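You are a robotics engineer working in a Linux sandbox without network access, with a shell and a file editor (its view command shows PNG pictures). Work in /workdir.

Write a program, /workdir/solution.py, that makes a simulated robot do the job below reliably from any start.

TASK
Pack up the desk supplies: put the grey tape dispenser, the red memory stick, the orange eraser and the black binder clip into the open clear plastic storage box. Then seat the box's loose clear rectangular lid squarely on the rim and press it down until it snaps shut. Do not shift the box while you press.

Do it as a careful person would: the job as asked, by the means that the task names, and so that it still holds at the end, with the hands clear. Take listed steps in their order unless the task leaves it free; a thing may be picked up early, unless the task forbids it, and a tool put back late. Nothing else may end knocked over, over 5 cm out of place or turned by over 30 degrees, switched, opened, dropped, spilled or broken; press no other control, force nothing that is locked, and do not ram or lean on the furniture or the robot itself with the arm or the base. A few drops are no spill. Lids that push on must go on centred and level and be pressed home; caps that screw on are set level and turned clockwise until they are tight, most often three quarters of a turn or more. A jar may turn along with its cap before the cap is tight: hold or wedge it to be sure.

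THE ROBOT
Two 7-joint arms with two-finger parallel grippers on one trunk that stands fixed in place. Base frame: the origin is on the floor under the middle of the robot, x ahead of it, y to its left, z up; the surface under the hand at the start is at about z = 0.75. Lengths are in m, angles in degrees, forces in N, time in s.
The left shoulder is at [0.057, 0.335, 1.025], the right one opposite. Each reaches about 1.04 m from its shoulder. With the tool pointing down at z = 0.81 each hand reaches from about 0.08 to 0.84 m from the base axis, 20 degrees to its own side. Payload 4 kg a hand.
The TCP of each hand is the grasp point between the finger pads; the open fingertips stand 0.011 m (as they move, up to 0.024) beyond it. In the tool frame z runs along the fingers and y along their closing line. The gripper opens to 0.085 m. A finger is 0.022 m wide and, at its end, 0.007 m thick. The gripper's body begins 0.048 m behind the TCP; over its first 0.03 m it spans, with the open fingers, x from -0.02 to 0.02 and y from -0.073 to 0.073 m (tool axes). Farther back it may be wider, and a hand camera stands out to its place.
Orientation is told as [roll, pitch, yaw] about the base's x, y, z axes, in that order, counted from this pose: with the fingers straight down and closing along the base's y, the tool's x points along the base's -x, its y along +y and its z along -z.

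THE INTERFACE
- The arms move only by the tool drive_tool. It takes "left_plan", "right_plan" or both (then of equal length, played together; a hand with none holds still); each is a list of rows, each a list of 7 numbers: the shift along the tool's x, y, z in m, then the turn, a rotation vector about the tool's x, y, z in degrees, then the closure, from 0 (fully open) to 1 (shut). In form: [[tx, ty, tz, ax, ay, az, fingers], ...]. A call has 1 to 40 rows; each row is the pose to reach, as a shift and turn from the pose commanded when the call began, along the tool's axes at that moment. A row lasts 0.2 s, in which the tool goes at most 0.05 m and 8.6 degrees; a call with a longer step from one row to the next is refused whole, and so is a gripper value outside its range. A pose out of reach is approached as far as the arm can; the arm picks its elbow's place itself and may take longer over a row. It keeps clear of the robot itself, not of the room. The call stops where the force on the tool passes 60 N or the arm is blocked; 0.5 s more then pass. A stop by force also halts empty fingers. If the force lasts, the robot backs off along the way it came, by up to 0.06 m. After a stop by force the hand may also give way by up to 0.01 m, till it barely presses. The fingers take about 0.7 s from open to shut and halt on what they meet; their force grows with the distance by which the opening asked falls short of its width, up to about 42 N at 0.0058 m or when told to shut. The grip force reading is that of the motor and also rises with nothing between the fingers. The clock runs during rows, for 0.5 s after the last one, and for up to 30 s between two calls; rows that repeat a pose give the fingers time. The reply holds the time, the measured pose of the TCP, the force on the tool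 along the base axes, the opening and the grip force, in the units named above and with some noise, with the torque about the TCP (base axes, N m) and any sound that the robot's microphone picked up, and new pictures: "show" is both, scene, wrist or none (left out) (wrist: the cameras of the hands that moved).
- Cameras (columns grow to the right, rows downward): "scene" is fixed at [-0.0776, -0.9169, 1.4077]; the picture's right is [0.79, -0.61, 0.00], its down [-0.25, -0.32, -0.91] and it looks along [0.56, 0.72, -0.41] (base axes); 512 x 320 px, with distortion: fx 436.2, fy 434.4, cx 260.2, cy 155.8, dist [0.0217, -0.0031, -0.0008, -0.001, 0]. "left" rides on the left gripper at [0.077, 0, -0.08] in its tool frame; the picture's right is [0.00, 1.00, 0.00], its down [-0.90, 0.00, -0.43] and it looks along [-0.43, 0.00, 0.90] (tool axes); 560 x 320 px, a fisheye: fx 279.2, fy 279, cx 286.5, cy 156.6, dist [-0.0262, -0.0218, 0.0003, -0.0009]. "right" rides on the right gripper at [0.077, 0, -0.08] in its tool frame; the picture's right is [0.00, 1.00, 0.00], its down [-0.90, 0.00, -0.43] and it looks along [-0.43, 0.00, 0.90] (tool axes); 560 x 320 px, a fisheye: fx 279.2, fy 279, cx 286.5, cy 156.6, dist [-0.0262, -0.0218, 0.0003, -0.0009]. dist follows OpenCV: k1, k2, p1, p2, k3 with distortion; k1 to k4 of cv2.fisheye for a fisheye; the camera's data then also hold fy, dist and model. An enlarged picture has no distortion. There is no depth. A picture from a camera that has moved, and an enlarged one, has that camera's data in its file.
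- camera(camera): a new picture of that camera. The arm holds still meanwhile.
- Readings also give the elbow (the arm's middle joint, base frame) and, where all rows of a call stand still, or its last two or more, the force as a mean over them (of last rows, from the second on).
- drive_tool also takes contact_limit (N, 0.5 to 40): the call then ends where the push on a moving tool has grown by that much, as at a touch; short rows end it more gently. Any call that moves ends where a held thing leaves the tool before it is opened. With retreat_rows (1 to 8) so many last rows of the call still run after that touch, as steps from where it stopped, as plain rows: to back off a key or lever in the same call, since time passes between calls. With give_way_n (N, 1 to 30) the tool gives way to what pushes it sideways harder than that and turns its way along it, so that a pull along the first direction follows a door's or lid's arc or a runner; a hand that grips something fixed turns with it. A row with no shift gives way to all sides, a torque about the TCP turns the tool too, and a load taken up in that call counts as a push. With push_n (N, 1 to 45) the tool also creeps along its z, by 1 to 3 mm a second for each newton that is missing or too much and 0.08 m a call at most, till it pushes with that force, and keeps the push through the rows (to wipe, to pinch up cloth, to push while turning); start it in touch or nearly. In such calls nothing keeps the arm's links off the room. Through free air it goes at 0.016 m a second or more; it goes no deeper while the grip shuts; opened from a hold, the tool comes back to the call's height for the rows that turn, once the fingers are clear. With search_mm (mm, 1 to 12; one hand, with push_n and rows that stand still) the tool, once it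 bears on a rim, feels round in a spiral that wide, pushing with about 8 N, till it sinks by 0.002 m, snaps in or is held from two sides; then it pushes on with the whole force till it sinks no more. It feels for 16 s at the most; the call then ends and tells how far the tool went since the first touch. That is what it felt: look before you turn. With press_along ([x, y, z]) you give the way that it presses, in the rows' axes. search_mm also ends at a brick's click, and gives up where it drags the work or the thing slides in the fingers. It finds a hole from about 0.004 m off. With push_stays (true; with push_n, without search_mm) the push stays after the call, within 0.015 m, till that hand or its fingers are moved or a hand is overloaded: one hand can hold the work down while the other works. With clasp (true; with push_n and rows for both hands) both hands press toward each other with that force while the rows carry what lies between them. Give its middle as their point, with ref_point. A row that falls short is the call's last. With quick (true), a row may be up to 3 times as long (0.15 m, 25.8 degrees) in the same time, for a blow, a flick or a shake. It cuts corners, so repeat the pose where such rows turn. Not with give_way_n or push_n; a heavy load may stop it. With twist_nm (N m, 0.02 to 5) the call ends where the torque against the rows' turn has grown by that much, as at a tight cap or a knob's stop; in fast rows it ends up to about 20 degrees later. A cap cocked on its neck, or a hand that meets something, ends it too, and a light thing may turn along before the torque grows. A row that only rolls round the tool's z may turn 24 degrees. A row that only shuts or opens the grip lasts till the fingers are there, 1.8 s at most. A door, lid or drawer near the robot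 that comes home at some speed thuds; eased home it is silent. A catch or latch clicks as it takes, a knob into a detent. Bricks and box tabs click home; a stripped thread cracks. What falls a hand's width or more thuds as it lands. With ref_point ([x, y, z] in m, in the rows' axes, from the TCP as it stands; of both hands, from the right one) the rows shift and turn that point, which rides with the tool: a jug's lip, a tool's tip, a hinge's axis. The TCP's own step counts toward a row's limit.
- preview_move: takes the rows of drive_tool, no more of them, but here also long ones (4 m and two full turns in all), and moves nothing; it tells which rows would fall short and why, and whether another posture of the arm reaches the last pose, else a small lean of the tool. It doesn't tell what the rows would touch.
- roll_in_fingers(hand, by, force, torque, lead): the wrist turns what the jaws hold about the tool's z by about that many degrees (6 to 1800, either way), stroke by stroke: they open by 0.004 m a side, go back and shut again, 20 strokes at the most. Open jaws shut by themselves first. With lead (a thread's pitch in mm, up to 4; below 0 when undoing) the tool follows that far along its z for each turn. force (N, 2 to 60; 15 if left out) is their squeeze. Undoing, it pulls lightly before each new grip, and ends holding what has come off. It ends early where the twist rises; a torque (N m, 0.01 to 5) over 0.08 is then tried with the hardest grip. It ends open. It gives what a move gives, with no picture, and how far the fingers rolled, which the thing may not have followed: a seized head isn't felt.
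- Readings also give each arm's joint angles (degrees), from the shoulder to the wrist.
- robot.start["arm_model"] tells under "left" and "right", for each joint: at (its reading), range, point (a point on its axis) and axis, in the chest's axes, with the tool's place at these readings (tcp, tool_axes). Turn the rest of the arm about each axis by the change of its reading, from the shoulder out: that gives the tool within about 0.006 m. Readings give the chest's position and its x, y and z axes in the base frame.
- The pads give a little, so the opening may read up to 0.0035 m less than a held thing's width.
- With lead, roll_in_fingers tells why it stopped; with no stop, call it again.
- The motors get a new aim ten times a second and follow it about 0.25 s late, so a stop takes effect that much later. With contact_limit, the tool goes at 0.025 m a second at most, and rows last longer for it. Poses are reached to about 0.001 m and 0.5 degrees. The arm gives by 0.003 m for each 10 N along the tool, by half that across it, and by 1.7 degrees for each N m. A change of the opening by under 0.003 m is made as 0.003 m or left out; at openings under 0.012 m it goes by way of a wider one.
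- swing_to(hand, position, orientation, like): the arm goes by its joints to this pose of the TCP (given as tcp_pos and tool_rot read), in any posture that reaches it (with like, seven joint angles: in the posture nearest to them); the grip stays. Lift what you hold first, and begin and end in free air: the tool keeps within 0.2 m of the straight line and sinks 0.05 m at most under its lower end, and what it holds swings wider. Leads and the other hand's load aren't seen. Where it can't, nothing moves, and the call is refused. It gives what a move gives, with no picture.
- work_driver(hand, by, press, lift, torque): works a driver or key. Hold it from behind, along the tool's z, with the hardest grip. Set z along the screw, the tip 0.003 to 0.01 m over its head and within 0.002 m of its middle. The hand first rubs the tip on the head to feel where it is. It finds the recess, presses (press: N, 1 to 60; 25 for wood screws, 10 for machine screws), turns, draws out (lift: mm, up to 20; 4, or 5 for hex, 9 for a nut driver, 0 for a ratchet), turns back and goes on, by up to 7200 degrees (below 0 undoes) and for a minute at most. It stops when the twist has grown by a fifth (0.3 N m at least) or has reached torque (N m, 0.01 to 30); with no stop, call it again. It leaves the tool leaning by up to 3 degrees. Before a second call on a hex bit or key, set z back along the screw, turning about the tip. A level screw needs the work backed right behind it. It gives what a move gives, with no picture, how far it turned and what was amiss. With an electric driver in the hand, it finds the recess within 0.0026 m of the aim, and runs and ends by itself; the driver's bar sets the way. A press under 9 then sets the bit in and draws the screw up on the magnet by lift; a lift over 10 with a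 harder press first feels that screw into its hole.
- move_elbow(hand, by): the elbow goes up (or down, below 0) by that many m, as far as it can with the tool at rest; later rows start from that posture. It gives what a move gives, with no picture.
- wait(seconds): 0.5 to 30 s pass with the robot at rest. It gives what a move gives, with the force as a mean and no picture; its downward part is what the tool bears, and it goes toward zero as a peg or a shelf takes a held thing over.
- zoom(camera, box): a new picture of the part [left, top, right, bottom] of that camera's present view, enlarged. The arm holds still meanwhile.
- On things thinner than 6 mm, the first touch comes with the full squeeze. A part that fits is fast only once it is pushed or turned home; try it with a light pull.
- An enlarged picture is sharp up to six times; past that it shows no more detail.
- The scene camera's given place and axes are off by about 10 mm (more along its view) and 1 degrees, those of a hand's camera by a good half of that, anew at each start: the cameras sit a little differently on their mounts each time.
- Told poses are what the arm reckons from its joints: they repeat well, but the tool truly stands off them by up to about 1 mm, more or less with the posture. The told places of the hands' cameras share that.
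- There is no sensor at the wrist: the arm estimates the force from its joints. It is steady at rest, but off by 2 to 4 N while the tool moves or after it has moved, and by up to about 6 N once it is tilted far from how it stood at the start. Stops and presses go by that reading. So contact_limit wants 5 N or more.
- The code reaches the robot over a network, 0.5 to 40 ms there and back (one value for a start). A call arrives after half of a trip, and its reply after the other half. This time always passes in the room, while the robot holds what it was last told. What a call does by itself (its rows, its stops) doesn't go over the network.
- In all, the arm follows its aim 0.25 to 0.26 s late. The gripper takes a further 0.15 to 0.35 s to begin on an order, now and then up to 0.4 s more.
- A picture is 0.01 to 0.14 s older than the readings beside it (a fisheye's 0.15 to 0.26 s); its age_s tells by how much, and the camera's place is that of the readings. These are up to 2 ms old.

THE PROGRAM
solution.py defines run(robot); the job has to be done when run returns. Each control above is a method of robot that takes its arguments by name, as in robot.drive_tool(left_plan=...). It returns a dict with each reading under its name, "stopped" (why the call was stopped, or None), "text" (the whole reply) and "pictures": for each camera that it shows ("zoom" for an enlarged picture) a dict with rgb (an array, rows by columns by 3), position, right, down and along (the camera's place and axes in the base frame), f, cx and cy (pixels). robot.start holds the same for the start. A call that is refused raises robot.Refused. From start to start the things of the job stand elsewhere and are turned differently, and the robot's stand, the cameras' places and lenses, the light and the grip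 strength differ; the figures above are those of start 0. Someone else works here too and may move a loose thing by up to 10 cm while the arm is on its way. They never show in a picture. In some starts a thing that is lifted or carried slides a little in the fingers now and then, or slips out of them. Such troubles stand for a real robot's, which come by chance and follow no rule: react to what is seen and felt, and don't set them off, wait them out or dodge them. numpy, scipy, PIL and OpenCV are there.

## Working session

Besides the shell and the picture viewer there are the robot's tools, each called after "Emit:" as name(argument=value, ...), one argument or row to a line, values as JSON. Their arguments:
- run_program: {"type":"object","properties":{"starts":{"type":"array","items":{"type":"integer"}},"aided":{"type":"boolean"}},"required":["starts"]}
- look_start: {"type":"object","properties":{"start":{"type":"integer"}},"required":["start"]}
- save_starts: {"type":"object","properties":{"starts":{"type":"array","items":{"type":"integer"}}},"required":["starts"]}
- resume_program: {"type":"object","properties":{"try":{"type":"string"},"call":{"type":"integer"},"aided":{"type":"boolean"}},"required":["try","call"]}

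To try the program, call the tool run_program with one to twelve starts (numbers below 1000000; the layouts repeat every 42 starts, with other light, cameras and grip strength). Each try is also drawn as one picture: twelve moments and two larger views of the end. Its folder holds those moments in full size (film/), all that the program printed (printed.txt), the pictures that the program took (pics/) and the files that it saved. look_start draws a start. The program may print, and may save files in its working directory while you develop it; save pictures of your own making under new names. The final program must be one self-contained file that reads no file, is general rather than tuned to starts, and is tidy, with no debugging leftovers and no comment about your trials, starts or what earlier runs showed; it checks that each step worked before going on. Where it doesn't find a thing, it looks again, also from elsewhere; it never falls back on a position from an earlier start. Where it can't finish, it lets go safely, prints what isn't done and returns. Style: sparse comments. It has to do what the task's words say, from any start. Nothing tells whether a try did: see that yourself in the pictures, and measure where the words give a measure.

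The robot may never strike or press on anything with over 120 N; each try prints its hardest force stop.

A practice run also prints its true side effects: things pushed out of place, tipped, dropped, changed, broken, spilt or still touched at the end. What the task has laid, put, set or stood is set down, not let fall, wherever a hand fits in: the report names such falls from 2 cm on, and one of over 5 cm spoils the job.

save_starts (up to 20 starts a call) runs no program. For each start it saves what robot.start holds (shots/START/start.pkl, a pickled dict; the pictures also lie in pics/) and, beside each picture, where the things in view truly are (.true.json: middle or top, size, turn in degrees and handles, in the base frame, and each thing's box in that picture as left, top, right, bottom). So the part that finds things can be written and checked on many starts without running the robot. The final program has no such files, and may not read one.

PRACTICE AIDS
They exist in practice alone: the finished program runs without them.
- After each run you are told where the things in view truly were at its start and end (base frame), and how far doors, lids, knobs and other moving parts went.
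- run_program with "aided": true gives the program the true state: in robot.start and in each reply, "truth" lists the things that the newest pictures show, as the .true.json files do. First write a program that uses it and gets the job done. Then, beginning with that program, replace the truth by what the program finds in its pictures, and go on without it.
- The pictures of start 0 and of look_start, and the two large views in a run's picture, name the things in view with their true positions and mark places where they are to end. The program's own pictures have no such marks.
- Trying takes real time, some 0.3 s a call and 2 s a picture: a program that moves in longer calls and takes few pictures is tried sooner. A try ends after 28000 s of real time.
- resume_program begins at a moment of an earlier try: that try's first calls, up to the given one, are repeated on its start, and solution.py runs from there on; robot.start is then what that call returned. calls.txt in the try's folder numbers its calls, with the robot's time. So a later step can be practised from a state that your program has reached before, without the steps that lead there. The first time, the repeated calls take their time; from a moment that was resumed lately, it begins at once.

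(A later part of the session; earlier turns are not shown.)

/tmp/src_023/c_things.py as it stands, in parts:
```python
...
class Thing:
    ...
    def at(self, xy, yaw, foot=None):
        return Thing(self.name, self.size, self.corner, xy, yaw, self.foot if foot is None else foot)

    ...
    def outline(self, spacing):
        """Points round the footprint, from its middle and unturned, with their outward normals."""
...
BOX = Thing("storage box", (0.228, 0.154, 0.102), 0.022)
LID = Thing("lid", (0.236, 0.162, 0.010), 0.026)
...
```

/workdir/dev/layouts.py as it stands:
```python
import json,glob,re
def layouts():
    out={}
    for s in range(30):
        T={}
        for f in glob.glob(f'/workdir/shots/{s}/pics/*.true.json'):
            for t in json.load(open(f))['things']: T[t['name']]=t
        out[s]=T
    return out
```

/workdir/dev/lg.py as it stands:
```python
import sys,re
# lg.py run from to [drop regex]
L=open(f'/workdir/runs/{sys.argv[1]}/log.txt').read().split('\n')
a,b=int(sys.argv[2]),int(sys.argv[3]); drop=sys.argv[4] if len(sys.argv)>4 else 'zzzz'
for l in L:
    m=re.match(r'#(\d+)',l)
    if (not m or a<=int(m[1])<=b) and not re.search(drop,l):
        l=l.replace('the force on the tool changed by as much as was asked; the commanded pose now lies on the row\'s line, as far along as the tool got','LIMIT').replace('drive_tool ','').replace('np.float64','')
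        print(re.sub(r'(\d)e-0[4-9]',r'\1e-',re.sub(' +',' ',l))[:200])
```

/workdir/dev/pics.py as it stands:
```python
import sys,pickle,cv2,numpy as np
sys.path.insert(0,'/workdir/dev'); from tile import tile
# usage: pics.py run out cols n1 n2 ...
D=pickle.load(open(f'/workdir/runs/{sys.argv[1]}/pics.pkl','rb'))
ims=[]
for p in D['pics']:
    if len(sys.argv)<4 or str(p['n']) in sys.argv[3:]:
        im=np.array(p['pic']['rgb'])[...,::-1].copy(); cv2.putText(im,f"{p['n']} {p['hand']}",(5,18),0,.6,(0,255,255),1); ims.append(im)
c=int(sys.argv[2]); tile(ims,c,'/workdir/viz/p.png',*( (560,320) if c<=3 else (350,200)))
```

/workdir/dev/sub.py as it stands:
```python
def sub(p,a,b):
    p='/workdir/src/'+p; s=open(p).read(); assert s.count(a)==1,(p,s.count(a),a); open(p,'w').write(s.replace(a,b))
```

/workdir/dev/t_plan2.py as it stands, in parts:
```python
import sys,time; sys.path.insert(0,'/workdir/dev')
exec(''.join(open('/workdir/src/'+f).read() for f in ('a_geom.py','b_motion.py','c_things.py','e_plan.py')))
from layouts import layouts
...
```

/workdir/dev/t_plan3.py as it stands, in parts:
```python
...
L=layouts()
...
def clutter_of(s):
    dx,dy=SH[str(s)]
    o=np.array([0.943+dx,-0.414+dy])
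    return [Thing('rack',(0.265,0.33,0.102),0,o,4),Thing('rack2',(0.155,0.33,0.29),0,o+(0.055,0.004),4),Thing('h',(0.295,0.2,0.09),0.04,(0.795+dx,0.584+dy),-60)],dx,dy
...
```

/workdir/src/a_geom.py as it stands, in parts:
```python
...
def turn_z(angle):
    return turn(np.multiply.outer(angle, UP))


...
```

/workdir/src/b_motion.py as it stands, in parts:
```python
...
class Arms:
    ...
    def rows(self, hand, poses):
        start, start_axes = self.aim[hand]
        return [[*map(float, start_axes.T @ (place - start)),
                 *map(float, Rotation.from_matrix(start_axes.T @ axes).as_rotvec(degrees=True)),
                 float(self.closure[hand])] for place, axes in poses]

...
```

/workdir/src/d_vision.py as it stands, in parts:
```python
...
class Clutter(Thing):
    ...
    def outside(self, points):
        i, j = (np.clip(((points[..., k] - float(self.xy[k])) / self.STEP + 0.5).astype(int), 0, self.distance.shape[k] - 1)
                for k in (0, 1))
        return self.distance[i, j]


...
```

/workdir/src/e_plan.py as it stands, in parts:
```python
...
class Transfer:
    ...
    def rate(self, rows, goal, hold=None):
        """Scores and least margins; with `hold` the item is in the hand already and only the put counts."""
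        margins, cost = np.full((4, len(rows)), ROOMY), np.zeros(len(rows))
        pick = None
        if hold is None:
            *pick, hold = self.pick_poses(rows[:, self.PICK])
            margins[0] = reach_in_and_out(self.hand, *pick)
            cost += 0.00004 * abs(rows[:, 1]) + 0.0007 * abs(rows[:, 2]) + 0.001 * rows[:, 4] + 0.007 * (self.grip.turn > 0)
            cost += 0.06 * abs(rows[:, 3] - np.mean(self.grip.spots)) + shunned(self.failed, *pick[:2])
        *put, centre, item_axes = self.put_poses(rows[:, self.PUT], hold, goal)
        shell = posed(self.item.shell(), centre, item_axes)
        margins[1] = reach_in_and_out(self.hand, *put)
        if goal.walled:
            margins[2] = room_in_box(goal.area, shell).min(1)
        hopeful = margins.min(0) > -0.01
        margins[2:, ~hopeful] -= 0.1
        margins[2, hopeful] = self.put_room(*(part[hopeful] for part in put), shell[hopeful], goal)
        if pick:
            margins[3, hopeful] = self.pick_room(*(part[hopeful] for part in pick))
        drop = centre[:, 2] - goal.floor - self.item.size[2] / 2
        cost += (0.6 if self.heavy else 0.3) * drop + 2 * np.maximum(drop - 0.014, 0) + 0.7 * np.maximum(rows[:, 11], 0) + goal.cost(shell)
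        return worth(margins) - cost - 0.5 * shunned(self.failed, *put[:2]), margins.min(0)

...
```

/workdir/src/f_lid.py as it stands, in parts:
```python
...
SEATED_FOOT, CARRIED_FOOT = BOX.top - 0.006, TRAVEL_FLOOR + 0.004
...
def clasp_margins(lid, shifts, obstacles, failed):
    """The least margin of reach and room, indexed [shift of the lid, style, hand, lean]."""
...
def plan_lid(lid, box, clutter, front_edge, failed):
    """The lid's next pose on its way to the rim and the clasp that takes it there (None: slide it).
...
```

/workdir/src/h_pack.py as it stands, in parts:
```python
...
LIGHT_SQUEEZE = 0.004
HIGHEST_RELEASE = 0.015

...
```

Emit:
run_program(
  starts=[19,21,22,23,24,25,26,27,28,29],
  aided=true,
)

```text
start 19: the program ran to its end; ended at 429 s after 189 calls; force stops 0; side effects: none; picture: runs/037_start19/film.png
truly, at the start (base frame, m): tape dispenser middle [0.701, -0.395, 0.786], turned 19.0 degrees; storage box middle [0.801, -0.068, 0.801], turned 130.0 degrees; memory stick middle [0.559, 0.313, 0.755], turned -133.0 degrees; eraser middle [0.505, -0.062, 0.756], turned 41.0 degrees; binder clip middle [0.559, 0.436, 0.758], turned -44.0 degrees
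truly, at the end (base frame, m): tape dispenser middle [0.758, -0.083, 0.79], turned -52.0 degrees; storage box middle [0.796, -0.071, 0.801], turned 129.0 degrees; memory stick middle [0.832, -0.072, 0.759], turned 35.0 degrees; eraser middle [0.867, -0.108, 0.76], turned 40.0 degrees; binder clip middle [0.822, -0.051, 0.766], turned -51.0 degrees
truly, parts that move: stapler arm turns from -22 (shut) to 0 (open) degrees: -22 at the start, -22 to -22 on the way, -22 at the end; clip box lid turns from 0 (shut) to 150 (open) degrees: -0 at the start, -0 to -0 on the way, -0 at the end; clear report folder cover flap turns from 0 (shut) to 180 (open) degrees: -0 at the start, -0 to -0 on the way, -0 at the end
The box is packed and shut.
calls 189 pics 46 cpu 31

start 21: the program ran to its end; ended at 497 s after 217 calls; force stops 0; side effects: none; picture: runs/037_start21/film.png
truly, at the start (base frame, m): tape dispenser middle [0.633, -0.425, 0.786], turned -9.0 degrees; storage box middle [0.588, -0.091, 0.801], turned -3.0 degrees; memory stick middle [0.603, 0.085, 0.755], turned -19.0 degrees; eraser middle [0.558, -0.221, 0.756], turned -102.0 degrees; binder clip middle [0.522, 0.379, 0.758], turned -127.0 degrees
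truly, at the end (base frame, m): tape dispenser middle [0.566, -0.128, 0.79], turned 177.0 degrees; storage box middle [0.59, -0.091, 0.801], turned -3.0 degrees; memory stick middle [0.665, -0.069, 0.759], turned -73.0 degrees; eraser middle [0.591, -0.06, 0.76], turned 86.0 degrees; binder clip middle [0.532, -0.059, 0.762], turned -3.0 degrees
truly, parts that move: stapler arm turns from -22 (shut) to 0 (open) degrees: -22 at the start, -22 to -22 on the way, -22 at the end; clip box lid turns from 0 (shut) to 150 (open) degrees: -0 at the start, -0 to -0 on the way, -0 at the end; clear report folder cover flap turns from 0 (shut) to 180 (open) degrees: -0 at the start, -0 to -0 on the way, -0 at the end; display book cover flap turns from 0 (shut) to 180 (open) degrees: -0 at the start, -0 to -0 on the way, -0 at the end; left cable flap turns from 0 (shut) to 100 (open) degrees: -0 at the start, -0 to -0 on the way, -0 at the end
The box is packed and shut.
calls 217 pics 49 cpu 27

start 22: the program ran to its end; ended at 378 s after 167 calls; force stops 0; side effects: none; picture: runs/037_start22/film.png
truly, at the start (base frame, m): tape dispenser middle [0.515, -0.36, 0.786], turned 70.0 degrees; storage box middle [0.785, -0.089, 0.801], turned -174.0 degrees; memory stick middle [0.549, 0.062, 0.755], turned 32.0 degrees; eraser middle [0.758, -0.228, 0.756], turned -150.0 degrees; binder clip middle [0.672, 0.202, 0.758], turned -102.0 degrees
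truly, at the end (base frame, m): tape dispenser middle [0.767, -0.129, 0.79], turned -174.0 degrees; storage box middle [0.786, -0.09, 0.801], turned -174.0 degrees; memory stick middle [0.861, -0.055, 0.759], turned 105.0 degrees; eraser middle [0.765, -0.056, 0.76], turned -174.0 degrees; binder clip middle [0.835, -0.044, 0.765], turned -167.0 degrees
truly, parts that move: stapler arm turns from -22 (shut) to 0 (open) degrees: -22 at the start, -22 to -22 on the way, -22 at the end; clip box lid turns from 0 (shut) to 150 (open) degrees: -0 at the start, -0 to -0 on the way, -0 at the end; clear report folder cover flap turns from 0 (shut) to 180 (open) degrees: -0 at the start, -0 to -0 on the way, -0 at the end; left cable flap turns from 0 (shut) to 100 (open) degrees: -0 at the start, -0 to -0 on the way, -0 at the end
The box is packed and shut.
calls 167 pics 41 cpu 24

start 23: the program ran to its end; ended at 330 s after 148 calls; force stops 0; side effects: none; picture: runs/037_start23/film.png
truly, at the start (base frame, m): tape dispenser middle [0.664, -0.442, 0.786], turned -179.0 degrees; storage box middle [0.671, -0.053, 0.801], turned 69.0 degrees; memory stick middle [0.554, 0.32, 0.755], turned 101.0 degrees; eraser middle [0.525, -0.244, 0.756], turned -65.0 degrees; binder clip middle [0.618, 0.177, 0.758], turned 125.0 degrees
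truly, at the end (base frame, m): tape dispenser middle [0.627, -0.063, 0.79], turned -111.0 degrees; storage box middle [0.669, -0.053, 0.801], turned 69.0 degrees; memory stick middle [0.719, -0.004, 0.759], turned 148.0 degrees; eraser middle [0.702, -0.052, 0.76], turned 159.0 degrees; binder clip middle [0.681, -0.116, 0.762], turned 71.0 degrees; clear report folder cover flap middle [0.643, -0.626, 0.754], turned to -0.0 degrees (shut 0.0, open 180.0); report folder middle [0.643, -0.627, 0.753], turned 90.0 degrees
truly, parts that move: clear report folder cover flap turns from 0 (shut) to 180 (open) degrees: -0 at the start, -0 to -0 on the way, -0 at the end; stapler arm turns from -22 (shut) to 0 (open) degrees: -22 at the start, -22 to -22 on the way, -22 at the end; clip box lid turns from 0 (shut) to 150 (open) degrees: -0 at the start, -0 to -0 on the way, -0 at the end; display book cover flap turns from 0 (shut) to 180 (open) degrees: -0 at the start, -0 to -0 on the way, -0 at the end; left cable flap turns from 0 (shut) to 100 (open) degrees: -0 at the start, -0 to -0 on the way, -0 at the end
The box is packed and shut.
calls 148 pics 37 cpu 23

start 24: the program ran to its end; ended at 413 s after 181 calls; force stops 0; side effects: none; picture: runs/037_start24/film.png
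truly, at the start (base frame, m): tape dispenser middle [0.657, -0.293, 0.786], turned -168.0 degrees; storage box middle [0.775, -0.09, 0.801], turned 172.0 degrees; memory stick middle [0.697, 0.226, 0.755], turned 77.0 degrees; eraser middle [0.538, -0.018, 0.756], turned 88.0 degrees; binder clip middle [0.554, 0.419, 0.758], turned 15.0 degrees
truly, at the end (base frame, m): tape dispenser middle [0.746, -0.122, 0.79], turned 172.0 degrees; storage box middle [0.775, -0.091, 0.801], turned 172.0 degrees; memory stick middle [0.784, -0.059, 0.759], turned -131.0 degrees; eraser middle [0.855, -0.073, 0.76], turned -87.0 degrees; binder clip middle [0.756, -0.068, 0.769], turned -9.0 degrees
truly, parts that move: stapler arm turns from -22 (shut) to 0 (open) degrees: -22 at the start, -22 to -22 on the way, -22 at the end; clip box lid turns from 0 (shut) to 150 (open) degrees: -0 at the start, -0 to -0 on the way, -0 at the end; clear report folder cover flap turns from 0 (shut) to 180 (open) degrees: -0 at the start, -0 to -0 on the way, -0 at the end; left cable flap turns from 0 (shut) to 100 (open) degrees: -0 at the start, -0 to -0 on the way, -0 at the end
The box is packed and shut.
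calls 181 pics 44 cpu 26

start 25: the program ran to its end; ended at 555 s after 242 calls; force stops 0; side effects: none; picture: runs/037_start25/film.png
truly, at the start (base frame, m): tape dispenser middle [0.612, -0.324, 0.786], turned -23.0 degrees; storage box middle [0.779, -0.031, 0.801], turned -22.0 degrees; memory stick middle [0.754, 0.157, 0.755], turned 90.0 degrees; eraser middle [0.574, -0.203, 0.756], turned 1.0 degrees; binder clip middle [0.568, 0.276, 0.758], turned 137.0 degrees
truly, at the end (base frame, m): tape dispenser middle [0.747, -0.057, 0.79], turned -23.0 degrees; storage box middle [0.779, -0.03, 0.801], turned -22.0 degrees; memory stick middle [0.859, -0.032, 0.759], turned -133.0 degrees; eraser middle [0.771, 0.015, 0.76], turned 157.0 degrees; binder clip middle [0.838, -0.021, 0.766], turned -38.0 degrees
truly, parts that move: stapler arm turns from -22 (shut) to 0 (open) degrees: -22 at the start, -22 to -22 on the way, -22 at the end; clip box lid turns from 0 (shut) to 150 (open) degrees: -0 at the start, -0 to -0 on the way, -0 at the end; clear report folder cover flap turns from 0 (shut) to 180 (open) degrees: -0 at the start, -0 to -0 on the way, -0 at the end
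The box is packed and shut.
calls 242 pics 51 cpu 27

start 26: the program ran to its end; ended at 418 s after 188 calls; force stops 0; side effects: none; picture: runs/037_start26/film.png
truly, at the start (base frame, m): tape dispenser middle [0.541, -0.343, 0.786], turned -174.0 degrees; storage box middle [0.731, 0.005, 0.801], turned 91.0 degrees; memory stick middle [0.529, 0.385, 0.755], turned -16.0 degrees; eraser middle [0.719, -0.249, 0.756], turned 69.0 degrees; binder clip middle [0.658, 0.332, 0.758], turned 111.0 degrees
truly, at the end (base frame, m): tape dispenser middle [0.693, -0.02, 0.79], turned -87.0 degrees; storage box middle [0.731, 0.005, 0.801], turned 92.0 degrees; memory stick middle [0.759, 0.028, 0.759], turned 4.0 degrees; eraser middle [0.764, -0.02, 0.76], turned 7.0 degrees; binder clip middle [0.751, 0.075, 0.762], turned -174.0 degrees; clear report folder cover flap middle [0.643, -0.626, 0.754], turned to -0.0 degrees (shut 0.0, open 180.0); report folder middle [0.643, -0.627, 0.753], turned 90.0 degrees
truly, parts that move: clear report folder cover flap turns from 0 (shut) to 180 (open) degrees: -0 at the start, -0 to -0 on the way, -0 at the end; stapler arm turns from -22 (shut) to 0 (open) degrees: -22 at the start, -22 to -22 on the way, -22 at the end; clip box lid turns from 0 (shut) to 150 (open) degrees: -0 at the start, -0 to -0 on the way, -0 at the end; display book cover flap turns from 0 (shut) to 180 (open) degrees: -0 at the start, -0 to -0 on the way, -0 at the end
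The box is packed and shut.
calls 188 pics 39 cpu 21

start 27: the program ran to its end; ended at 349 s after 148 calls; force stops 0; side effects: none; picture: runs/037_start27/film.png
truly, at the start (base frame, m): tape dispenser middle [0.692, -0.273, 0.786], turned 124.0 degrees; storage box middle [0.807, -0.024, 0.801], turned 102.0 degrees; memory stick middle [0.511, 0.202, 0.755], turned 144.0 degrees; eraser middle [0.525, -0.245, 0.756], turned 88.0 degrees; binder clip middle [0.57, 0.407, 0.758], turned -79.0 degrees
truly, at the end (base frame, m): tape dispenser middle [0.845, -0.043, 0.79], turned -80.0 degrees; storage box middle [0.809, -0.024, 0.801], turned 102.0 degrees; memory stick middle [0.775, -0.03, 0.759], turned -168.0 degrees; eraser middle [0.774, 0.043, 0.76], turned -154.0 degrees; binder clip middle [0.789, -0.084, 0.762], turned 112.0 degrees; clear report folder cover flap middle [0.643, -0.626, 0.754], turned to -0.0 degrees (shut 0.0, open 180.0); report folder middle [0.643, -0.627, 0.753], turned 90.0 degrees
truly, parts that move: clear report folder cover flap turns from 0 (shut) to 180 (open) degrees: -0 at the start, -0 to -0 on the way, -0 at the end; stapler arm turns from -22 (shut) to 0 (open) degrees: -22 at the start, -22 to -22 on the way, -22 at the end; clip box lid turns from 0 (shut) to 150 (open) degrees: -0 at the start, -0 to -0 on the way, -0 at the end
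The box is packed and shut.
calls 148 pics 36 cpu 18

start 28: the program ran to its end; ended at 373 s after 165 calls; force stops 0; side effects: none; picture: runs/037_start28/film.png
truly, at the start (base frame, m): tape dispenser middle [0.547, -0.467, 0.786], turned 127.0 degrees; storage box middle [0.711, -0.122, 0.801], turned -158.0 degrees; memory stick middle [0.623, 0.105, 0.755], turned -71.0 degrees; eraser middle [0.559, -0.344, 0.756], turned -102.0 degrees; binder clip middle [0.547, 0.126, 0.758], turned -50.0 degrees
truly, at the end (base frame, m): tape dispenser middle [0.673, -0.098, 0.79], turned -158.0 degrees; storage box middle [0.71, -0.122, 0.801], turned -158.0 degrees; memory stick middle [0.786, -0.117, 0.759], turned 114.0 degrees; eraser middle [0.703, -0.156, 0.76], turned -69.0 degrees; binder clip middle [0.749, -0.137, 0.762], turned -156.0 degrees
truly, parts that move: stapler arm turns from -22 (shut) to 0 (open) degrees: -22 at the start, -22 to -22 on the way, -22 at the end; clip box lid turns from 0 (shut) to 150 (open) degrees: -0 at the start, -0 to -0 on the way, -0 at the end; clear report folder cover flap turns from 0 (shut) to 180 (open) degrees: -0 at the start, -0 to -0 on the way, -0 at the end; display book cover flap turns from 0 (shut) to 180 (open) degrees: -0 at the start, -0 to -0 on the way, -0 at the end; left cable flap turns from 0 (shut) to 100 (open) degrees: -0 at the start, -0 to -0 on the way, -0 at the end
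The box is packed and shut.
calls 165 pics 40 cpu 24

start 29: the program ran to its end; ended at 402 s after 174 calls; force stops 0; side effects: none; picture: runs/037_start29/film.png
truly, at the start (base frame, m): tape dispenser middle [0.652, -0.303, 0.786], turned 20.0 degrees; storage box middle [0.79, -0.07, 0.801], turned -175.0 degrees; memory stick middle [0.561, 0.136, 0.755], turned -70.0 degrees; eraser middle [0.631, -0.186, 0.756], turned 73.0 degrees; binder clip middle [0.557, 0.345, 0.758], turned -42.0 degrees
truly, at the end (base frame, m): tape dispenser middle [0.777, -0.111, 0.79], turned 3.0 degrees; storage box middle [0.792, -0.072, 0.801], turned -176.0 degrees; memory stick middle [0.868, -0.036, 0.759], turned -80.0 degrees; eraser middle [0.821, -0.038, 0.76], turned -89.0 degrees; binder clip middle [0.786, -0.041, 0.762], turned -4.0 degrees
truly, parts that move: stapler arm turns from -22 (shut) to 0 (open) degrees: -22 at the start, -22 to -22 on the way, -22 at the end; clip box lid turns from 0 (shut) to 150 (open) degrees: -0 at the start, -0 to -0 on the way, -0 at the end; clear report folder cover flap turns from 0 (shut) to 180 (open) degrees: -0 at the start, -0 to -0 on the way, -0 at the end; left cable flap turns from 0 (shut) to 100 (open) degrees: -0 at the start, -0 to -0 on the way, -0 at the end
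The box is packed and shut.
calls 174 pics 40 cpu 27
```

```bash
cd /workdir; python dev/odd.py 037 150
```

```text
== 037_start19
#82 t191 gripped 0.0000 0.0220 <eraser 0.506,-0.061,42 err -63.1,40.8,-2.4>
#95 t217 SAYS stopped in row 7 (right hand): the held thing left the tool; the commanded pose is now the measured one (r [0.579 -0.0934 0.886] [-0.3 0
#186 t424 pressed 20 [-0.00105 7.85e- 0.000138] [0.7 -0.3 3.1] True
  last lid: RUE box lid [0.795, -0.072, 0.851] -51 tilt 0 [0.846, 0.856]
== 037_start21
#47 t89 SAYS stopped in row 5 (right hand): the held thing left the tool; the commanded pose is now the measured one (r [0.633 -0.424 0.867] [2 -0.3 -
#59 t120 SAYS stopped in row 13 (right hand): LIMIT (r [0.562 -0.0912 0.804] [2.2 0 -5.7])
#59 t120 put 0.0146 0.0580 [2.2 0 -5.7] <tape d 0.562,-0.091,177 err 0.1,1.2,-0.5>
#124 t273 gripped 0.0000 0.0320 <binder 0.525,0.377,-35 err -4.1,-64.1,5.8>
#195 t448 square up [2.34 5.44 4.34 0.936] [0.949 -1.05 0]
#212 t486 square up [-0.564 -0.464 -0.864 -0.964] [0 0 0]
#214 t492 pressed 20 [-0.000111 0.00121 -0.000764] [3.1 -0.7 0.8] True
  last lid: RUE box lid [0.591, -0.092, 0.851] 177 tilt 0 [0.846, 0.856]
== 037_start22
#164 t372 pressed 20 [0.000198 -3.33e- -6.3e-] [-0.3 0.7 0.9] True
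  last lid: RUE box lid [0.785, -0.09, 0.851] -174 tilt 0 [0.846, 0.856]
== 037_start23
#145 t325 pressed 20 [-0.000306 6.26e- -6.4e-] [-1.8 1.2 2.3] True
  last lid: UE box lid [0.669, -0.053, 0.851] -111 tilt 0 [0.846, 0.856]
== 037_start24
#130 t290 close look binder clip
#135 t298 close look binder clip
#178 t407 pressed 20 [-0.000524 -1.84e- -0.000162] [0.5 -1.1 3.4] True
  last lid: RUE box lid [0.774, -0.091, 0.852] 172 tilt 0 [0.846, 0.858]
== 037_start25
#63 t140 gripped 0.0000 0.0190 <memory 0.755,0.158,90 err 50.1,38.9,-10.0>
#220 t504 square up [0.738 2.74 5.14 2.54] [0.929 -0.369 0]
#237 t543 square up [0.338 0.338 0.238 0.338] [0 0 0]
#239 t550 pressed 20 [0.000532 0.000445 0.000338] [-1.5 -2.3 3.9] True
  last lid: TRUE box lid [0.779, -0.03, 0.851] 158 tilt 0 [0.846, 0.856]
== 037_start26
#166 t365 square up [5.96 5.76 2.96 3.06] [-1.05 0.95 0]
#183 t406 square up [0.0598 0.0598 -0.14 0.0598] [0 0 0]
#185 t412 pressed 20 [0.000656 -0.000399 0.00016] [-2.3 -0.8 3.8] True
  last lid:  TRUE box lid [0.73, 0.005, 0.851] -87 tilt 0 [0.846, 0.856]
== 037_start27
#79 t179 plan binder clip left 0 -0.0018 0.0015 
#145 t344 pressed 20 [-0.000299 4.61e- 8.16e-] [-1 -1.8 3.9] True
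  last lid: RUE box lid [0.807, -0.025, 0.851] -78 tilt 0 [0.846, 0.856]
== 037_start28
#162 t368 pressed 20 [0.000115 0.000514 -0.000828] [0.4 0.3 2.6] True
  last lid: RUE box lid [0.71, -0.122, 0.851] -158 tilt 0 [0.846, 0.856]
== 037_start29
#33 t68 SAYS stopped in row 11 (right hand): LIMIT (r [0.642 -0.306 0.834] [-2.4 0 1.3])
#169 t389 square up [4.54 1.94 0.237 1.94] [0.997 0.0772 0]
#171 t396 pressed 20 [0.000484 -0.000984 -0.000363] [-1.7 -0.7 0.5] True
  last lid: UE box lid [0.791, -0.072, 0.851] -176 tilt 0 [0.846, 0.856]
```

```bash
cd /workdir; python dev/lg.py 037_start19 86 112 'moved\?|eased|pre-gr|follow' | cut -c1-170; echo;  python dev/lg.py 037_start21 28 66 'moved\?|eased|pre-gr|follow' | cut -c1-170; echo; python dev/lg.py 037_start24 118 137 'moved\?|eased|pre-gr|follow' | cut -c1-150; python dev/lg.py 037_start24 168 190 | cut -c1-150; python dev/pics.py 037_start24 2 130 132 135 134
```

```text
#86 t197 close look eraser <eraser 0.570,-0.101,45 err 0.9,1.2,1.2> 0.1257
#88 t199 close look eraser <eraser 0.570,-0.101,44 err 0.6,0.7,0.4> 0.0657
#88 t199 plan eraser right 0 0.0122 0.0087 [0.07 -1.58 0.69 0.01 0.04 0.1 -0.2 -90.7 17.9 -20.9 0.03 -0.01]
#93 t214 gripped 0.0221 0.0220 <eraser 0.570,-0.101,44 err -0.4,0.7,0.4>
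#95 t215 TRUE eraser [0.617, -0.079, 0.756] 1.0000 tilt 0 [0.75, 0.762]
#95 t217 SAYS stopped in row 7 (right hand): the held thing left the tool; the commanded pose is now the measured one (r [0.579 -0.0934 0.886] [-0.3 0 -0.3] [5 51 -41 70 
#97 t219 outline right <storag 0.796,-0.072,129 err 0.9,-0.5,0.2> 0.8679
#99 t221 close look eraser <eraser 0.619,-0.078,3 err 2.0,1.3,2.3> 0.0815
#101 t224 close look eraser <eraser 0.618,-0.078,3 err 1.1,0.9,2.0> 0.0952
#101 t224 plan eraser right 0 0.0110 0.0055 [0.01 22.2 -0.12 0 0.02 -0.31 -0.21 -90.7 -17 -8.65 0.7 -0]
#106 t239 gripped 0.0221 0.0220 <eraser 0.618,-0.078,3 err 1.1,-0.1,0.0>
#108 t240 TRUE eraser [0.616, -0.079, 0.881] 3 tilt 3 [0.874, 0.888]
#109 t242 TRUE eraser [0.825, -0.103, 0.885] 39 tilt 19 [0.876, 0.895]
#111 t244 TRUE eraser [0.866, -0.107, 0.764] 39 tilt 19 [0.754, 0.774]
#111 t250 put 0.0005 0.0221 [-1.4 0.8 0.9] <eraser 0.867,-0.106,38 err 0.5,0.7,-1.0>
#112 t250 TRUE eraser [0.867, -0.108, 0.76] 40 tilt 0 [0.754, 0.766]


#39 t71 calibrated right <storag 0.587,-0.091,177 err -1.3,0.0,-0.0> 0.8113 [3.87 2.61 6.38 -0.0806 0.65 0.472]
#39 t71 survey 1 <tape d 0.631,-0.429,-8 err -1.7,-4.0,1.0>
#39 t71 survey 1 <memory 0.603,0.083,-19 err -0.0,-2.2,0.3>
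#39 t71 survey 1 <eraser 0.557,-0.222,-101 err -0.7,-0.8,0.9>
#39 t71 survey 3 <binder 0.521,0.371,-53 err -0.8,-7.8,-15.6>
#39 t71 front edge 0.4800
#41 t76 close look tape dispenser <tape d 0.631,-0.424,-8 err -1.7,1.4,1.0> 0.0000
#41 t76 plan tape dispenser right 0 0.0164 0.0064 [0.05 -1.68 0.06 0 0.56 0.11 -0 180 0.42 -0.09 0.42 -0.01]
#46 t88 gripped 0.0583 0.0580 <tape d 0.631,-0.424,-8 err -1.7,1.4,1.0>
#47 t88 TRUE tape dispenser [0.636, -0.425, 0.786] -10 tilt 0 [0.75, 0.822]
#47 t89 SAYS stopped in row 5 (right hand): the held thing left the tool; the commanded pose is now the measured one (r [0.633 -0.424 0.867] [2 -0.3 -1.1] [-10 47 -0 69 1
#49 t92 outline right <storag 0.586,-0.091,177 err -1.6,-0.3,-0.0> 0.9245
#51 t95 close look tape dispenser <tape d 0.634,-0.424,-10 err -1.7,1.1,0.0> 0.0000
#51 t95 plan tape dispenser right 0 0.0151 0.0061 [0.43 -8.18 0.38 0 0.05 0.11 0.01 -0.43 -0.36 -0.16 0.09 -0.01]
#55 t107 gripped 0.0580 0.0580 <tape d 0.634,-0.424,-10 err -0.7,1.1,0.0>
#56 t107 TRUE tape dispenser [0.637, -0.425, 0.912] -10 tilt 0 [0.876, 0.948]
#57 t109 TRUE tape dispenser [0.562, -0.092, 0.899] 176 tilt 2 [0.861, 0.937]
#59 t115 TRUE tape dispenser [0.562, -0.092, 0.79] 177 tilt 0 [0.754, 0.826]
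#59 t120 SAYS stopped in row 13 (right hand): LIMIT (r [0.562 -0.0912 0.804] [2.2 0 -5.7] [7 50 -36 89 44 50 116])
#59 t120 put 0.0146 0.0580 [2.2 0 -5.7] <tape d 0.562,-0.091,177 err 0.1,1.2,-0.5>
#63 t128 close look tape dispenser <tape d 0.562,-0.091,177 err -0.9,1.4,0.0> 0.0000
#63 t128 room <tape d 0.562,-0.091,177 err -0.9,1.4,0.0> 0.0017 0.0378 left 0.0040 [0.58 7.5 -0.09 0.04 0 0.1 0.25 -0.17 2.92 1.5 0.38 -0.03]


#118 t266 gripped 0.0324 0.0320 <binder 0.554,0.422,106 err -0.4,3.0,0.1>
#120 t266 TRUE binder clip [0.557, 0.387, 0.886] 16 tilt 0 [0.877, 0.895]
#121 t268 TRUE binder clip [0.743, -0.047, 0.902] 4 tilt 28 [0.881, 0.924]
#123 t272 TRUE binder clip [0.766, -0.059, 0.779] 4 tilt 28 [0.757, 0.8]
#123 t277 put 0.0006 0.0324 [-0.6 0.8 0.4] <binder 0.766,-0.056,88 err -0.4,2.7,-5.8>
#124 t277 TRUE binder clip [0.756, -0.069, 0.769] -9 tilt 13 [0.754, 0.784]
#128 t288 close look binder clip <binder 0.751,-0.100,-100 err -5.3,-30.7,179.4> 0.3519
#130 t290 close look binder clip
#135 t298 close look binder clip

#168 t384 TRUE box lid [0.775, -0.09, 0.862] 172 tilt 1 [0.854, 0.871]
#168 t385 clasp 0.0076 [-0.6 5.2 0.2] [0.7 -4.5 0.9] <lid 0.774,-0.091,-8 err -1.3,-0.7,0.1>
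#169 t385 TRUE box lid [0.774, -0.091, 0.852] 172 tilt 0 [0.846, 0.858]
#169 t387 clasp 0.0077 [-0.1 6.2 0.9] [0.6 -4.4 0.2] <lid 0.774,-0.091,-8 err -0.3,0.3,0.1>
#175 t402 SAYS stopped in row 11 (right hand): LIMIT (r [0.773 -0.0908 0.883] [1.5 0 2.9] [-2 60 -51 63 58 51 -31])
#175 t402 pressed 5 [0.000176 0.000282 0.000238] [1.5 0 2.9] False
#176 t403 SAYS heard: snap (r [0.772 -0.0911 0.898] [1.4 -0.1 0.3] [-2 59 -52 62 57 52 -30])
#178 t407 SAYS stopped in row 17 (right hand): LIMIT (r [0.772 -0.0911 0.882] [0.5 -1.1 3.4] [-2 60 -50 64 58 49 -32])
#178 t407 pressed 20 [-0.000524 -1.84e- -0.000162] [0.5 -1.1 3.4] True
```

View /workdir/viz/p.png

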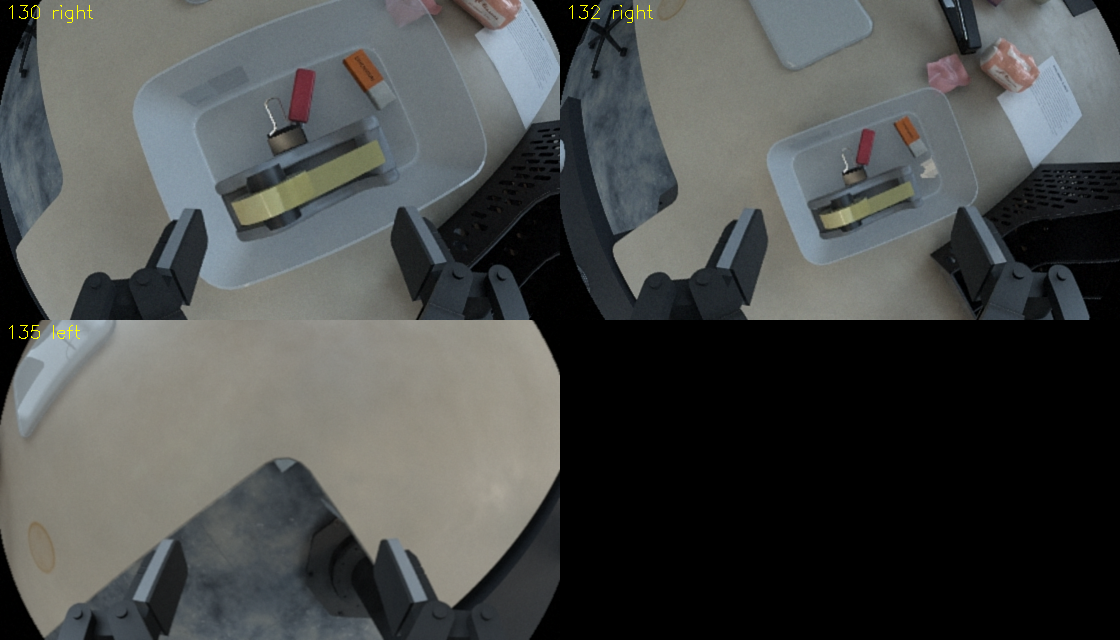

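```bash
cd /workdir; PYTHONPATH=dev python - <<'E'
from sub import sub
sub('h_pack.py','HIGHEST_RELEASE = 0.015','HIGHEST_RELEASE = 0.022')
sub('e_plan.py','0.001 * rows[:, 4]','0.003 * rows[:, 4]')
E
python dev/lg.py 035_start10 70 175 'moved\?|eased|follow' | grep -v memory | cut -c1-175 | head -70; cat dev/t_S2.py; cat dev/t_plan3.py | head -40
```

```text
#85 t174 outline right <storag 0.820,-0.134,-2 err 0.6,0.4,0.3> 0.8962
#87 t176 close look eraser <eraser 0.798,-0.257,177 err 0.0,-0.1,-0.9> 0.0921
#87 t176 plan eraser right 90 0.0079 0.0120 [0.85 15.9 -5.5 0 0.71 -0.06 0.24 176 0.54 -9.31 0.3 -0.01]
#89 t182 pre-grasp <eraser 0.798,-0.257,179 err -0.3,0.3,0.7> 0.0988
#91 t188 SAYS stopped in row 12 (right hand): LIMIT (r [0.796 -0.265 0.807] [0.2 0.6 -0.2] [-13 77 -58 32 42 75 76])
#95 t194 close look eraser <eraser 0.798,-0.257,178 err -0.2,0.0,-0.3> 0.0931
#95 t194 plan eraser right 90 0.0078 0.0120 [0.62 17.4 -5.34 0 0.82 0.02 0.25 172 -1.07 -9.48 0.98 -0.01]
#98 t206 SAYS stopped in row 13 (right hand): LIMIT (r [0.796 -0.266 0.805] [-1.7 2.4 -1] [-14 78 -59 32 42 75 77])
#102 t212 close look eraser <eraser 0.798,-0.257,177 err 0.2,-0.2,-0.6> 0.0862
#102 t212 plan eraser right 90 0.0083 0.0120 [0.91 20.1 -5.71 0 0.56 -0.08 0.25 177 0.81 -5.65 1 -0.01]
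#105 t224 SAYS stopped in row 12 (right hand): LIMIT (r [0.796 -0.264 0.804] [-0.1 0.3 -0.3] [-15 78 -61 33 41 73 78])
#109 t230 close look eraser <eraser 0.798,-0.257,179 err 0.1,-0.2,0.5> 0.0744
#109 t230 plan eraser right 90 0.0077 0.0120 [1 16.6 -6.46 0 0.39 -0.07 0.25 -180 -0 -7.94 0.92 -0.01]
#113 t243 TRUE eraser [0.833, -0.253, 0.756] -180 tilt 0 [0.75, 0.762]
#113 t245 gripped 0.0000 0.0620 <eraser 0.798,-0.257,179 err -34.9,-4.2,-1.5>
#117 t252 close look eraser <eraser 0.833,-0.253,178 err 0.4,0.0,-1.8> 0.0391
#119 t255 close look eraser <eraser 0.832,-0.253,180 err -0.8,0.1,-0.5> 0.0832
#119 t255 plan eraser right 0 -0.0496 -0.0083 [0.84 10.2 8 0.01 0.4 0.04 0.23 -86.8 0.37 -17.8 0.61 -0]
#119 t255 aside right -0.0488 -0.0081 [0.576 -0.0541] onward right 0.0150 0.0077
#121 t265 pre-grasp <eraser 0.833,-0.253,180 err -0.3,-0.3,-0.1> 0.0650
#123 t266 TRUE tape dispenser [0.799, -0.163, 0.79] -4 tilt 0 [0.754, 0.826]
#123 t266 TRUE storage box [0.82, -0.126, 0.801] -2 tilt 0 [0.75, 0.852]
#123 t272 SAYS stopped in row 13 (right hand): LIMIT (r [0.812 -0.256 0.788] [-1.3 1.3 -0.8] [-6 76 -42 30 35 72 -13])
#127 t277 close look eraser <eraser 0.833,-0.253,180 err -0.3,0.2,-0.2> 0.0967
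#127 t277 plan eraser right 0 -0.0484 -0.0080 [0.91 8.54 8 0.01 0.98 -0.04 0.22 -93.5 -1.43 -12.2 0.55 -0.03]
#131 t289 gripped 0.0224 0.0220 <eraser 0.833,-0.253,180 err -0.3,0.2,0.8>
#133 t290 TRUE eraser [0.814, -0.27, 0.882] 179 tilt 1 [0.876, 0.888]
#134 t292 TRUE eraser [0.798, -0.107, 0.884] -97 tilt 21 [0.875, 0.894]
#137 t296 TRUE eraser [0.815, -0.27, 0.882] 179 tilt 0 [0.876, 0.887]
#138 t299 TRUE eraser [0.834, -0.253, 0.756] 179 tilt 0 [0.75, 0.762]
#138 t305 put 0.0012 0.0224 [-1.1 1.1 0.2] <eraser 0.812,-0.100,-95 err -21.6,153.1,85.8>
#142 t310 outline right <storag 0.821,-0.125,-2 err 0.9,-0.4,-0.3> 0.8962
#144 t312 close look eraser <eraser 0.833,-0.252,177 err -0.7,1.4,-2.1> 0.0523
#144 t312 plan eraser right 0 -0.0263 -0.0031 [0.79 13.2 8 0 0.06 0.19 0.21 -96 -3.01 -18.8 0.57 -0.02]
#147 t317 TRUE tape dispenser [0.799, -0.158, 0.79] -3 tilt 0 [0.754, 0.826]
#147 t317 TRUE storage box [0.821, -0.121, 0.801] -2 tilt 0 [0.75, 0.852]
#148 t322 TRUE eraser [0.834, -0.251, 0.756] 176 tilt 0 [0.75, 0.762]
#148 t324 gripped 0.0224 0.0220 <eraser 0.833,-0.252,177 err -0.7,-0.6,0.9>
#150 t325 TRUE eraser [0.832, -0.251, 0.883] 176 tilt 0 [0.877, 0.888]
#151 t327 TRUE eraser [0.839, -0.107, 0.886] -99 tilt 27 [0.876, 0.896]
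#153 t330 TRUE eraser [0.866, -0.094, 0.764] -99 tilt 27 [0.754, 0.775]
#153 t336 put 0.0013 0.0224 [-0.9 -0.1 -0.6] <eraser 0.865,-0.095,-98 err -0.7,-1.4,0.6>
#154 t336 TRUE eraser [0.866, -0.094, 0.76] -99 tilt 0 [0.754, 0.766]
#157 t342 close look eraser <eraser 0.867,-0.095,-99 err 1.1,-0.7,0.3> 0.0574
#160 t348 close look binder clip <binder 0.659,0.362,-177 err -2.3,1.5,-1.0> 0.1775
#160 t348 plan binder clip left 0 0.0039 0.0067 [0.88 -6.02 -7.07 -0.02 0.14 0.06 0.2 72.6 -15.1 -27.8 0.45 0]
#162 t351 pre-grasp <binder 0.666,0.362,-176 err 4.6,1.3,0.3> 0.1672
#165 t360 gripped 0.0332 0.0320 <binder 0.659,0.362,-177 err -2.3,0.5,-1.0>
#167 t361 TRUE binder clip [0.663, 0.364, 0.886] 94 tilt 0 [0.877, 0.894]
#168 t363 TRUE binder clip [0.804, -0.081, 0.897] -15 tilt 38 [0.878, 0.916]
#171 t368 TRUE binder clip [0.662, 0.365, 0.884] 94 tilt 0 [0.875, 0.893]
#172 t372 TRUE binder clip [0.661, 0.362, 0.759] 94 tilt 0 [0.751, 0.768]
#172 t377 put 0.0007 0.0327 [0.6 0 2.2] <binder 0.836,-0.089,70 err 175.1,-451.2,-114.4>

import sys
exec(open('/workdir/dev/t_S.py').read())
def smalls(site):
    txt=''
    for k in (STICK,ERASER,CLIP):
        for n in range(3):
            t=choose_transfer(site,site.items[k.name]); site.items[k.name]=t.outcome
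            if t.goal.walled: break
            txt+='R'
        txt+=f'{t.hand[0]}{"E" if t.grip.turn else ""}{t.margin*1e3:.0f}/t{np.hypot(*t.row[0,8:10]):.0f}'+(f'/h{t.row[0,11]*1e3:.0f} ' if t.row[0,11]>0.001 else ' ')
    return txt
if sys.argv[0].endswith('t_S2.py'):
  for s in eval(sys.argv[1]):
    t0=time.time(); site=mksite(s); box=site.box
    t=choose_transfer(site,site.items[TAPE.name]); it=t.outcome
    txt=f'{s:2d} {box.xy[0]:.2f} {box.yaw%180:3.0f} {"" if t.goal.walled else "RELAY"}m{t.margin*1e3:.0f} {uv(site,it)}|'
    n=max((Shift(h,it,box,site.clutter).solve(corner_goal(site,side)) for h,side in product(HANDS,(-1,1))),key=lambda n:n.score)
    site.items[TAPE.name]=n.outcome if n.margin>0 else it
    txt+=f' {n.hand[0]} m{n.margin*1e3:.0f} {uv(site,site.items[TAPE.name])} '+smalls(site)
    print(txt,f'{time.time()-t0:.0f}s',flush=True)
exec(open('/workdir/dev/common.py').read())
from layouts import layouts
import types,json
L=layouts()
SH=json.load(open('/workdir/dev/shifts.json'))
def clutter_of(s):
    dx,dy=SH[str(s)]
    o=np.array([0.943+dx,-0.414+dy])
    return [Thing('rack',(0.265,0.33,0.102),0,o,4),Thing('rack2',(0.155,0.33,0.29),0,o+(0.055,0.004),4),Thing('h',(0.295,0.2,0.09),0.04,(0.795+dx,0.584+dy),-60)],dx,dy
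if __name__=='__main__':
  for s in eval(sys.argv[1]):
    T=L[s]; t0=time.time()
    mk=lambda k:k.at(T[k.name]['centre'],T[k.name]['yaw']+(90 if k is CLIP else 0))
    cl,dx,dy=clutter_of(s)
    site=types.SimpleNamespace(box=mk(BOX),lid=LID.at((0.82+dx,0.22+dy),90),items={k.name:mk(k) for k in ITEMS},clutter=cl,front_edge=0.478+dx,reserved=None)
    site.in_box=lambda it:site.box.outside(it.centre)<0
    txt=f'{s:2d}'
    for k in ITEMS:
        for n in range(3):
            t=choose_transfer(site,site.items[k.name]); site.items[k.name]=t.outcome
            if t.goal.walled: break
            txt+=f' R{t.hand[0]}{"E" if t.endwise else ""}({t.margin*1e3:.0f})'
        ov=min(t.outcome.outside(o.shell(0.005)@turn_z(o.yaw).T+o.centre).min() for o in others(site,k)) if k is TAPE else site.reserved.outside(t.outcome.shell()@turn_z(t.outcome.yaw).T+t.outcome.centre).min()
        txt+=f' {k.name[:3]} {t.hand[0]}{"E" if t.endwise else ""} m{t.margin*1e3:3.0f} t{np.hypot(*t.row[0,8:10]):2.0f} o{ov*1e3:3.0f} |'
    print(txt,f'{time.time()-t0:.0f}s',flush=True)
```

```bash
cd /workdir; cat dev/shifts.json; echo; cat > dev/t_lid2.py <<'E'
__name__='x'
exec(open('/workdir/dev/t_plan3.py').read())
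best=[0]
def note(*a,**k):
    if a[0]=='lid plan': best[0]=a[1]
rng=np.random.default_rng(int(sys.argv[1]))
n=0
while n<int(sys.argv[2]):
    s=rng.integers(30); cl,dx,dy=clutter_of(s)
    box=BOX.at((rng.uniform(0.56,0.85)+dx,rng.uniform(-0.16,0.03)+dy),rng.uniform(0,180)); lid=LID.at((0.82+dx,0.22+dy),90)
    rim=box.outline(0.01)[0]@turn_z(box.yaw).T+box.centre
    if min(t.outside(rim).min() for t in cl+[lid])<0.01: continue
    n+=1; txt=f'{box.xy.round(2)} {box.yaw%180:4.0f}:'; ok=False
    for k in range(7):
        st=plan_lid(lid,box,cl,0.475+dx,[])
        if st is None: txt+=f' NONE'; break
        lid=st[0]; txt+=f' [{best[0]*1e3:.0f}]'
        txt+=f'drag{lid.xy.round(2)}' if st[1] is None else f'{"seat" if lid.foot>0.8 else lid.xy.round(2)} y{lid.yaw%180:.0f}{"X" if st[1][0][0] else ""}{"F" if st[1][0][1] else ""} {st[1][1]["left"]:.0f}/{st[1][1]["right"]:.0f}'
        if lid.foot>0.8: ok=best[0]>0.004 and k<4; break
    if not ok: print(txt,flush=True)
print('done',n)
E
(OMP_NUM_THREADS=1 python dev/t_lid2.py 1 100 > /tmp/l1.txt 2>&1 &  OMP_NUM_THREADS=1 python dev/t_lid2.py 2 100 > /tmp/l2.txt 2>&1; wait); cat /tmp/l1.txt /tmp/l2.txt
```

```text
{"0": [0, 0], "1": [0.05, 0], "2": [0.05, 0.05], "3": [0, 0], "4": [0.05, 0], "5": [0, 0], "6": [0, 0.05], "7": [0.05, -0.05], "8": [0, 0], "9": [0.05, 0], "10": [0.05, 0], "11": [0, 0], "12": [0, 0], "13": [0, 0], "14": [0, 0], "15": [0.05, 0], "16": [0, 0], "17": [0, 0], "18": [0, 0], "19": [0, 0], "20": [0, 0], "21": [0, 0], "22": [0, 0], "23": [0, 0], "24": [0, 0], "25": [0, 0], "26": [0, 0], "27": [0, 0], "28": [0, 0], "29": [0, 0]}
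[ 0.84 -0.13]  171: [-10][0.66 0.23] y150F 27/36 [2]seat y171X 36/24
[ 0.85 -0.16]   39: NONE
[ 0.78 -0.16]  121: NONE
[ 0.83 -0.09]  136: NONE
done 100
[ 0.88 -0.07]  125: NONE
[0.69 0.01]  110: NONE
[ 0.78 -0.15]   33: [-16][0.69 0.15] y30 21/36 [-4]seat y33XF 42/24
[ 0.79 -0.15]  176: [-13][0.74 0.18] y45 21/36 [-1]seat y176XF 33/33
[ 0.82 -0.05]  128: [-25]drag[0.77 0.23] [-19][0.62 0.23] y135 3/33 [-7]seat y128X 42/15
[ 0.82 -0.11]  129: NONE
[ 0.87 -0.11]   84: NONE
[0.66 0.02]  132: [-5]drag[0.56 0.32] [3]seat y132F 6/12
[ 0.76 -0.14]  110: NONE
done 100
```

```bash
cd /workdir; cat > /tmp/p4.py <<'E'
__name__='x'
exec(open('/workdir/dev/t_plan3.py').read())
np.set_printoptions(suppress=True,linewidth=200,precision=0)
def gaps(box,cl,lid):
    rim=box.outline(0.01)[0]@turn_z(box.yaw).T+box.centre
    return np.array([cl[0].outside(rim).min(),lid.outside(rim).min()])*1000
G=[]
for s in range(30):
    T=L[s]; cl,dx,dy=clutter_of(s); box=BOX.at(T[BOX.name]['centre'],T[BOX.name]['yaw']); lid=LID.at((0.82+dx,0.22+dy),90)
    seat=LID.at(box.xy,box.yaw,SEATED_FOOT)
    G.append([s,(box.xy[0]-dx)*1000,(box.xy[1]-dy)*1000,box.yaw%180,*gaps(box,cl,lid),*[clasp_margins(seat,np.zeros((1,3)),c,[])[0].max(-1).min(-1).max()*1000 for c in (cl,[])]])
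print(np.array(G))
for seed in (1,2):
  rng=np.random.default_rng(seed); n=0
  while n<100:
    s=rng.integers(30); cl,dx,dy=clutter_of(s)
    box=BOX.at((rng.uniform(0.56,0.85)+dx,rng.uniform(-0.16,0.03)+dy),rng.uniform(0,180)); lid=LID.at((0.82+dx,0.22+dy),90)
    g=gaps(box,cl,lid)
    if g.min()<10: continue
    n+=1; seat=LID.at(box.xy,box.yaw,SEATED_FOOT)
    m=[clasp_margins(seat,np.zeros((1,3)),c,[])[0].max(-1).min(-1).max()*1000 for c in (cl,[])]
    if m[0]<5 or g[1]<25: print(dx,box.xy*1000,round(box.yaw),g,np.array(m))
E
python /tmp/p4.py
```

```text
[[   0.  768.  -91.   76.   43.   72.   49.   58.]
 [   1.  706. -127.    5.   62.  144.   60.   66.]
 [   2.  789.  -55.   53.   78.   29.   24.   24.]
 [   3.  771.  -91.  103.   56.   69.   14.   68.]
 [   4.  740.  -50.   41.  119.   28.   49.   49.]
 [   5.  721.  -39.  148.  106.   62.   64.   64.]
 [   6.  757.  -82.  144.   56.   75.   56.   56.]
 [   7.  680.  -59.  157.  104.  102.   56.   56.]
 [   8.  833.  -86.   86.   49.   70.   13.   51.]
 [   9.  780.  -99.   24.   77.   91.   30.   40.]
 [  10.  770. -133.  178.   41.  158.   21.   47.]
 [  11.  793. -102.   15.   76.  105.   28.   63.]
 [  12.  761.  -63.   27.  115.   52.   63.   64.]
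 [  13.  748.  -36.   93.  111.   21.   66.   70.]
 [  14.  768.  -80.  178.   94.  105.   57.   62.]
 [  15.  790. -139.   68.   -8.  113.   30.   30.]
 [  16.  653. -137.   87.   78.  136.   79.   79.]
 [  17.  573.   17.  171.  230.   69.   84.   84.]
 [  18.  738.  -55.  155.   93.   74.   58.   58.]
 [  19.  801.  -68.  130.   62.   42.   19.   51.]
 [  20.  752.    8.    2.  189.   14.   66.   66.]
 [  21.  588.  -91.  177.  141.  140.   80.   80.]
 [  22.  785.  -89.    6.   93.  105.   42.   63.]
 [  23.  671.  -53.   69.  127.   63.   74.   74.]
 [  24.  775.  -90.  172.   75.  112.   51.   52.]
 [  25.  779.  -31.  158.  117.   39.   51.   51.]
 [  26.  731.    5.   91.  151.  -18.   76.   76.]
 [  27.  807.  -24.  102.  114.    3.   57.   57.]
 [  28.  711. -122.   22.   83.  117.   42.   79.]
 [  29.  790.  -70.    5.  112.   87.   60.   61.]]
0 [ 836. -133.] 171 [ 27. 144.] [ 4. 41.]
0.05 [ 852. -156.] 39 [40. 86.] [-60. -60.]
0.05 [ 781. -155.] 121 [ 11. 132.] [-10.  52.]
0 [770. -36.] 78 [99. 19.] [61. 61.]
0 [812. -40.] 146 [95. 23.] [39. 39.]
0 [781. -27.] 23 [143.  21.] [57. 57.]
0 [826. -29.] 90 [110.  17.] [53. 53.]
0 [741. -28.] 94 [120.  13.] [71. 71.]
0 [794.  10.] 65 [89. 14.] [53. 53.]
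0 [691.  22.] 172 [193.  13.] [83. 83.]
0 [754. -28.] 29 [146.  15.] [57. 57.]
0 [835. -94.] 136 [35. 70.] [1. 1.]
0 [647.  -5.] 17 [209.  24.] [87. 87.]
0.05 [878. -71.] 125 [57. 44.] [-9.  0.]
0 [687.  10.] 110 [177.  11.] [74. 74.]
0 [ 783. -148.] 33 [ 25. 132.] [ 3. 13.]
0 [ 790. -150.] 176 [ 20. 172.] [ 4. 50.]
0 [816. -54.] 128 [75. 28.] [ 2. 46.]
0 [710. -31.] 89 [117.  20.] [77. 77.]
0.05 [875. -20.] 159 [125.  16.] [32. 32.]
0 [ 823. -109.] 129 [19. 83.] [-13.  30.]
0.05 [ 869. -114.] 84 [22. 97.] [-7. 36.]
0.05 [842. -43.] 51 [90. 17.] [7. 7.]
0 [661.   1.] 9 [201.  14.] [85. 85.]
0 [667.   9.] 59 [187.  13.] [70. 70.]
0.05 [729.  38.] 9 [186.  23.] [66. 66.]
0 [ 756. -135.] 110 [ 17. 110.] [-9. 69.]
0 [631.  14.] 72 [200.  21.] [83. 83.]
0 [774. -42.] 124 [89. 16.] [33. 52.]
```

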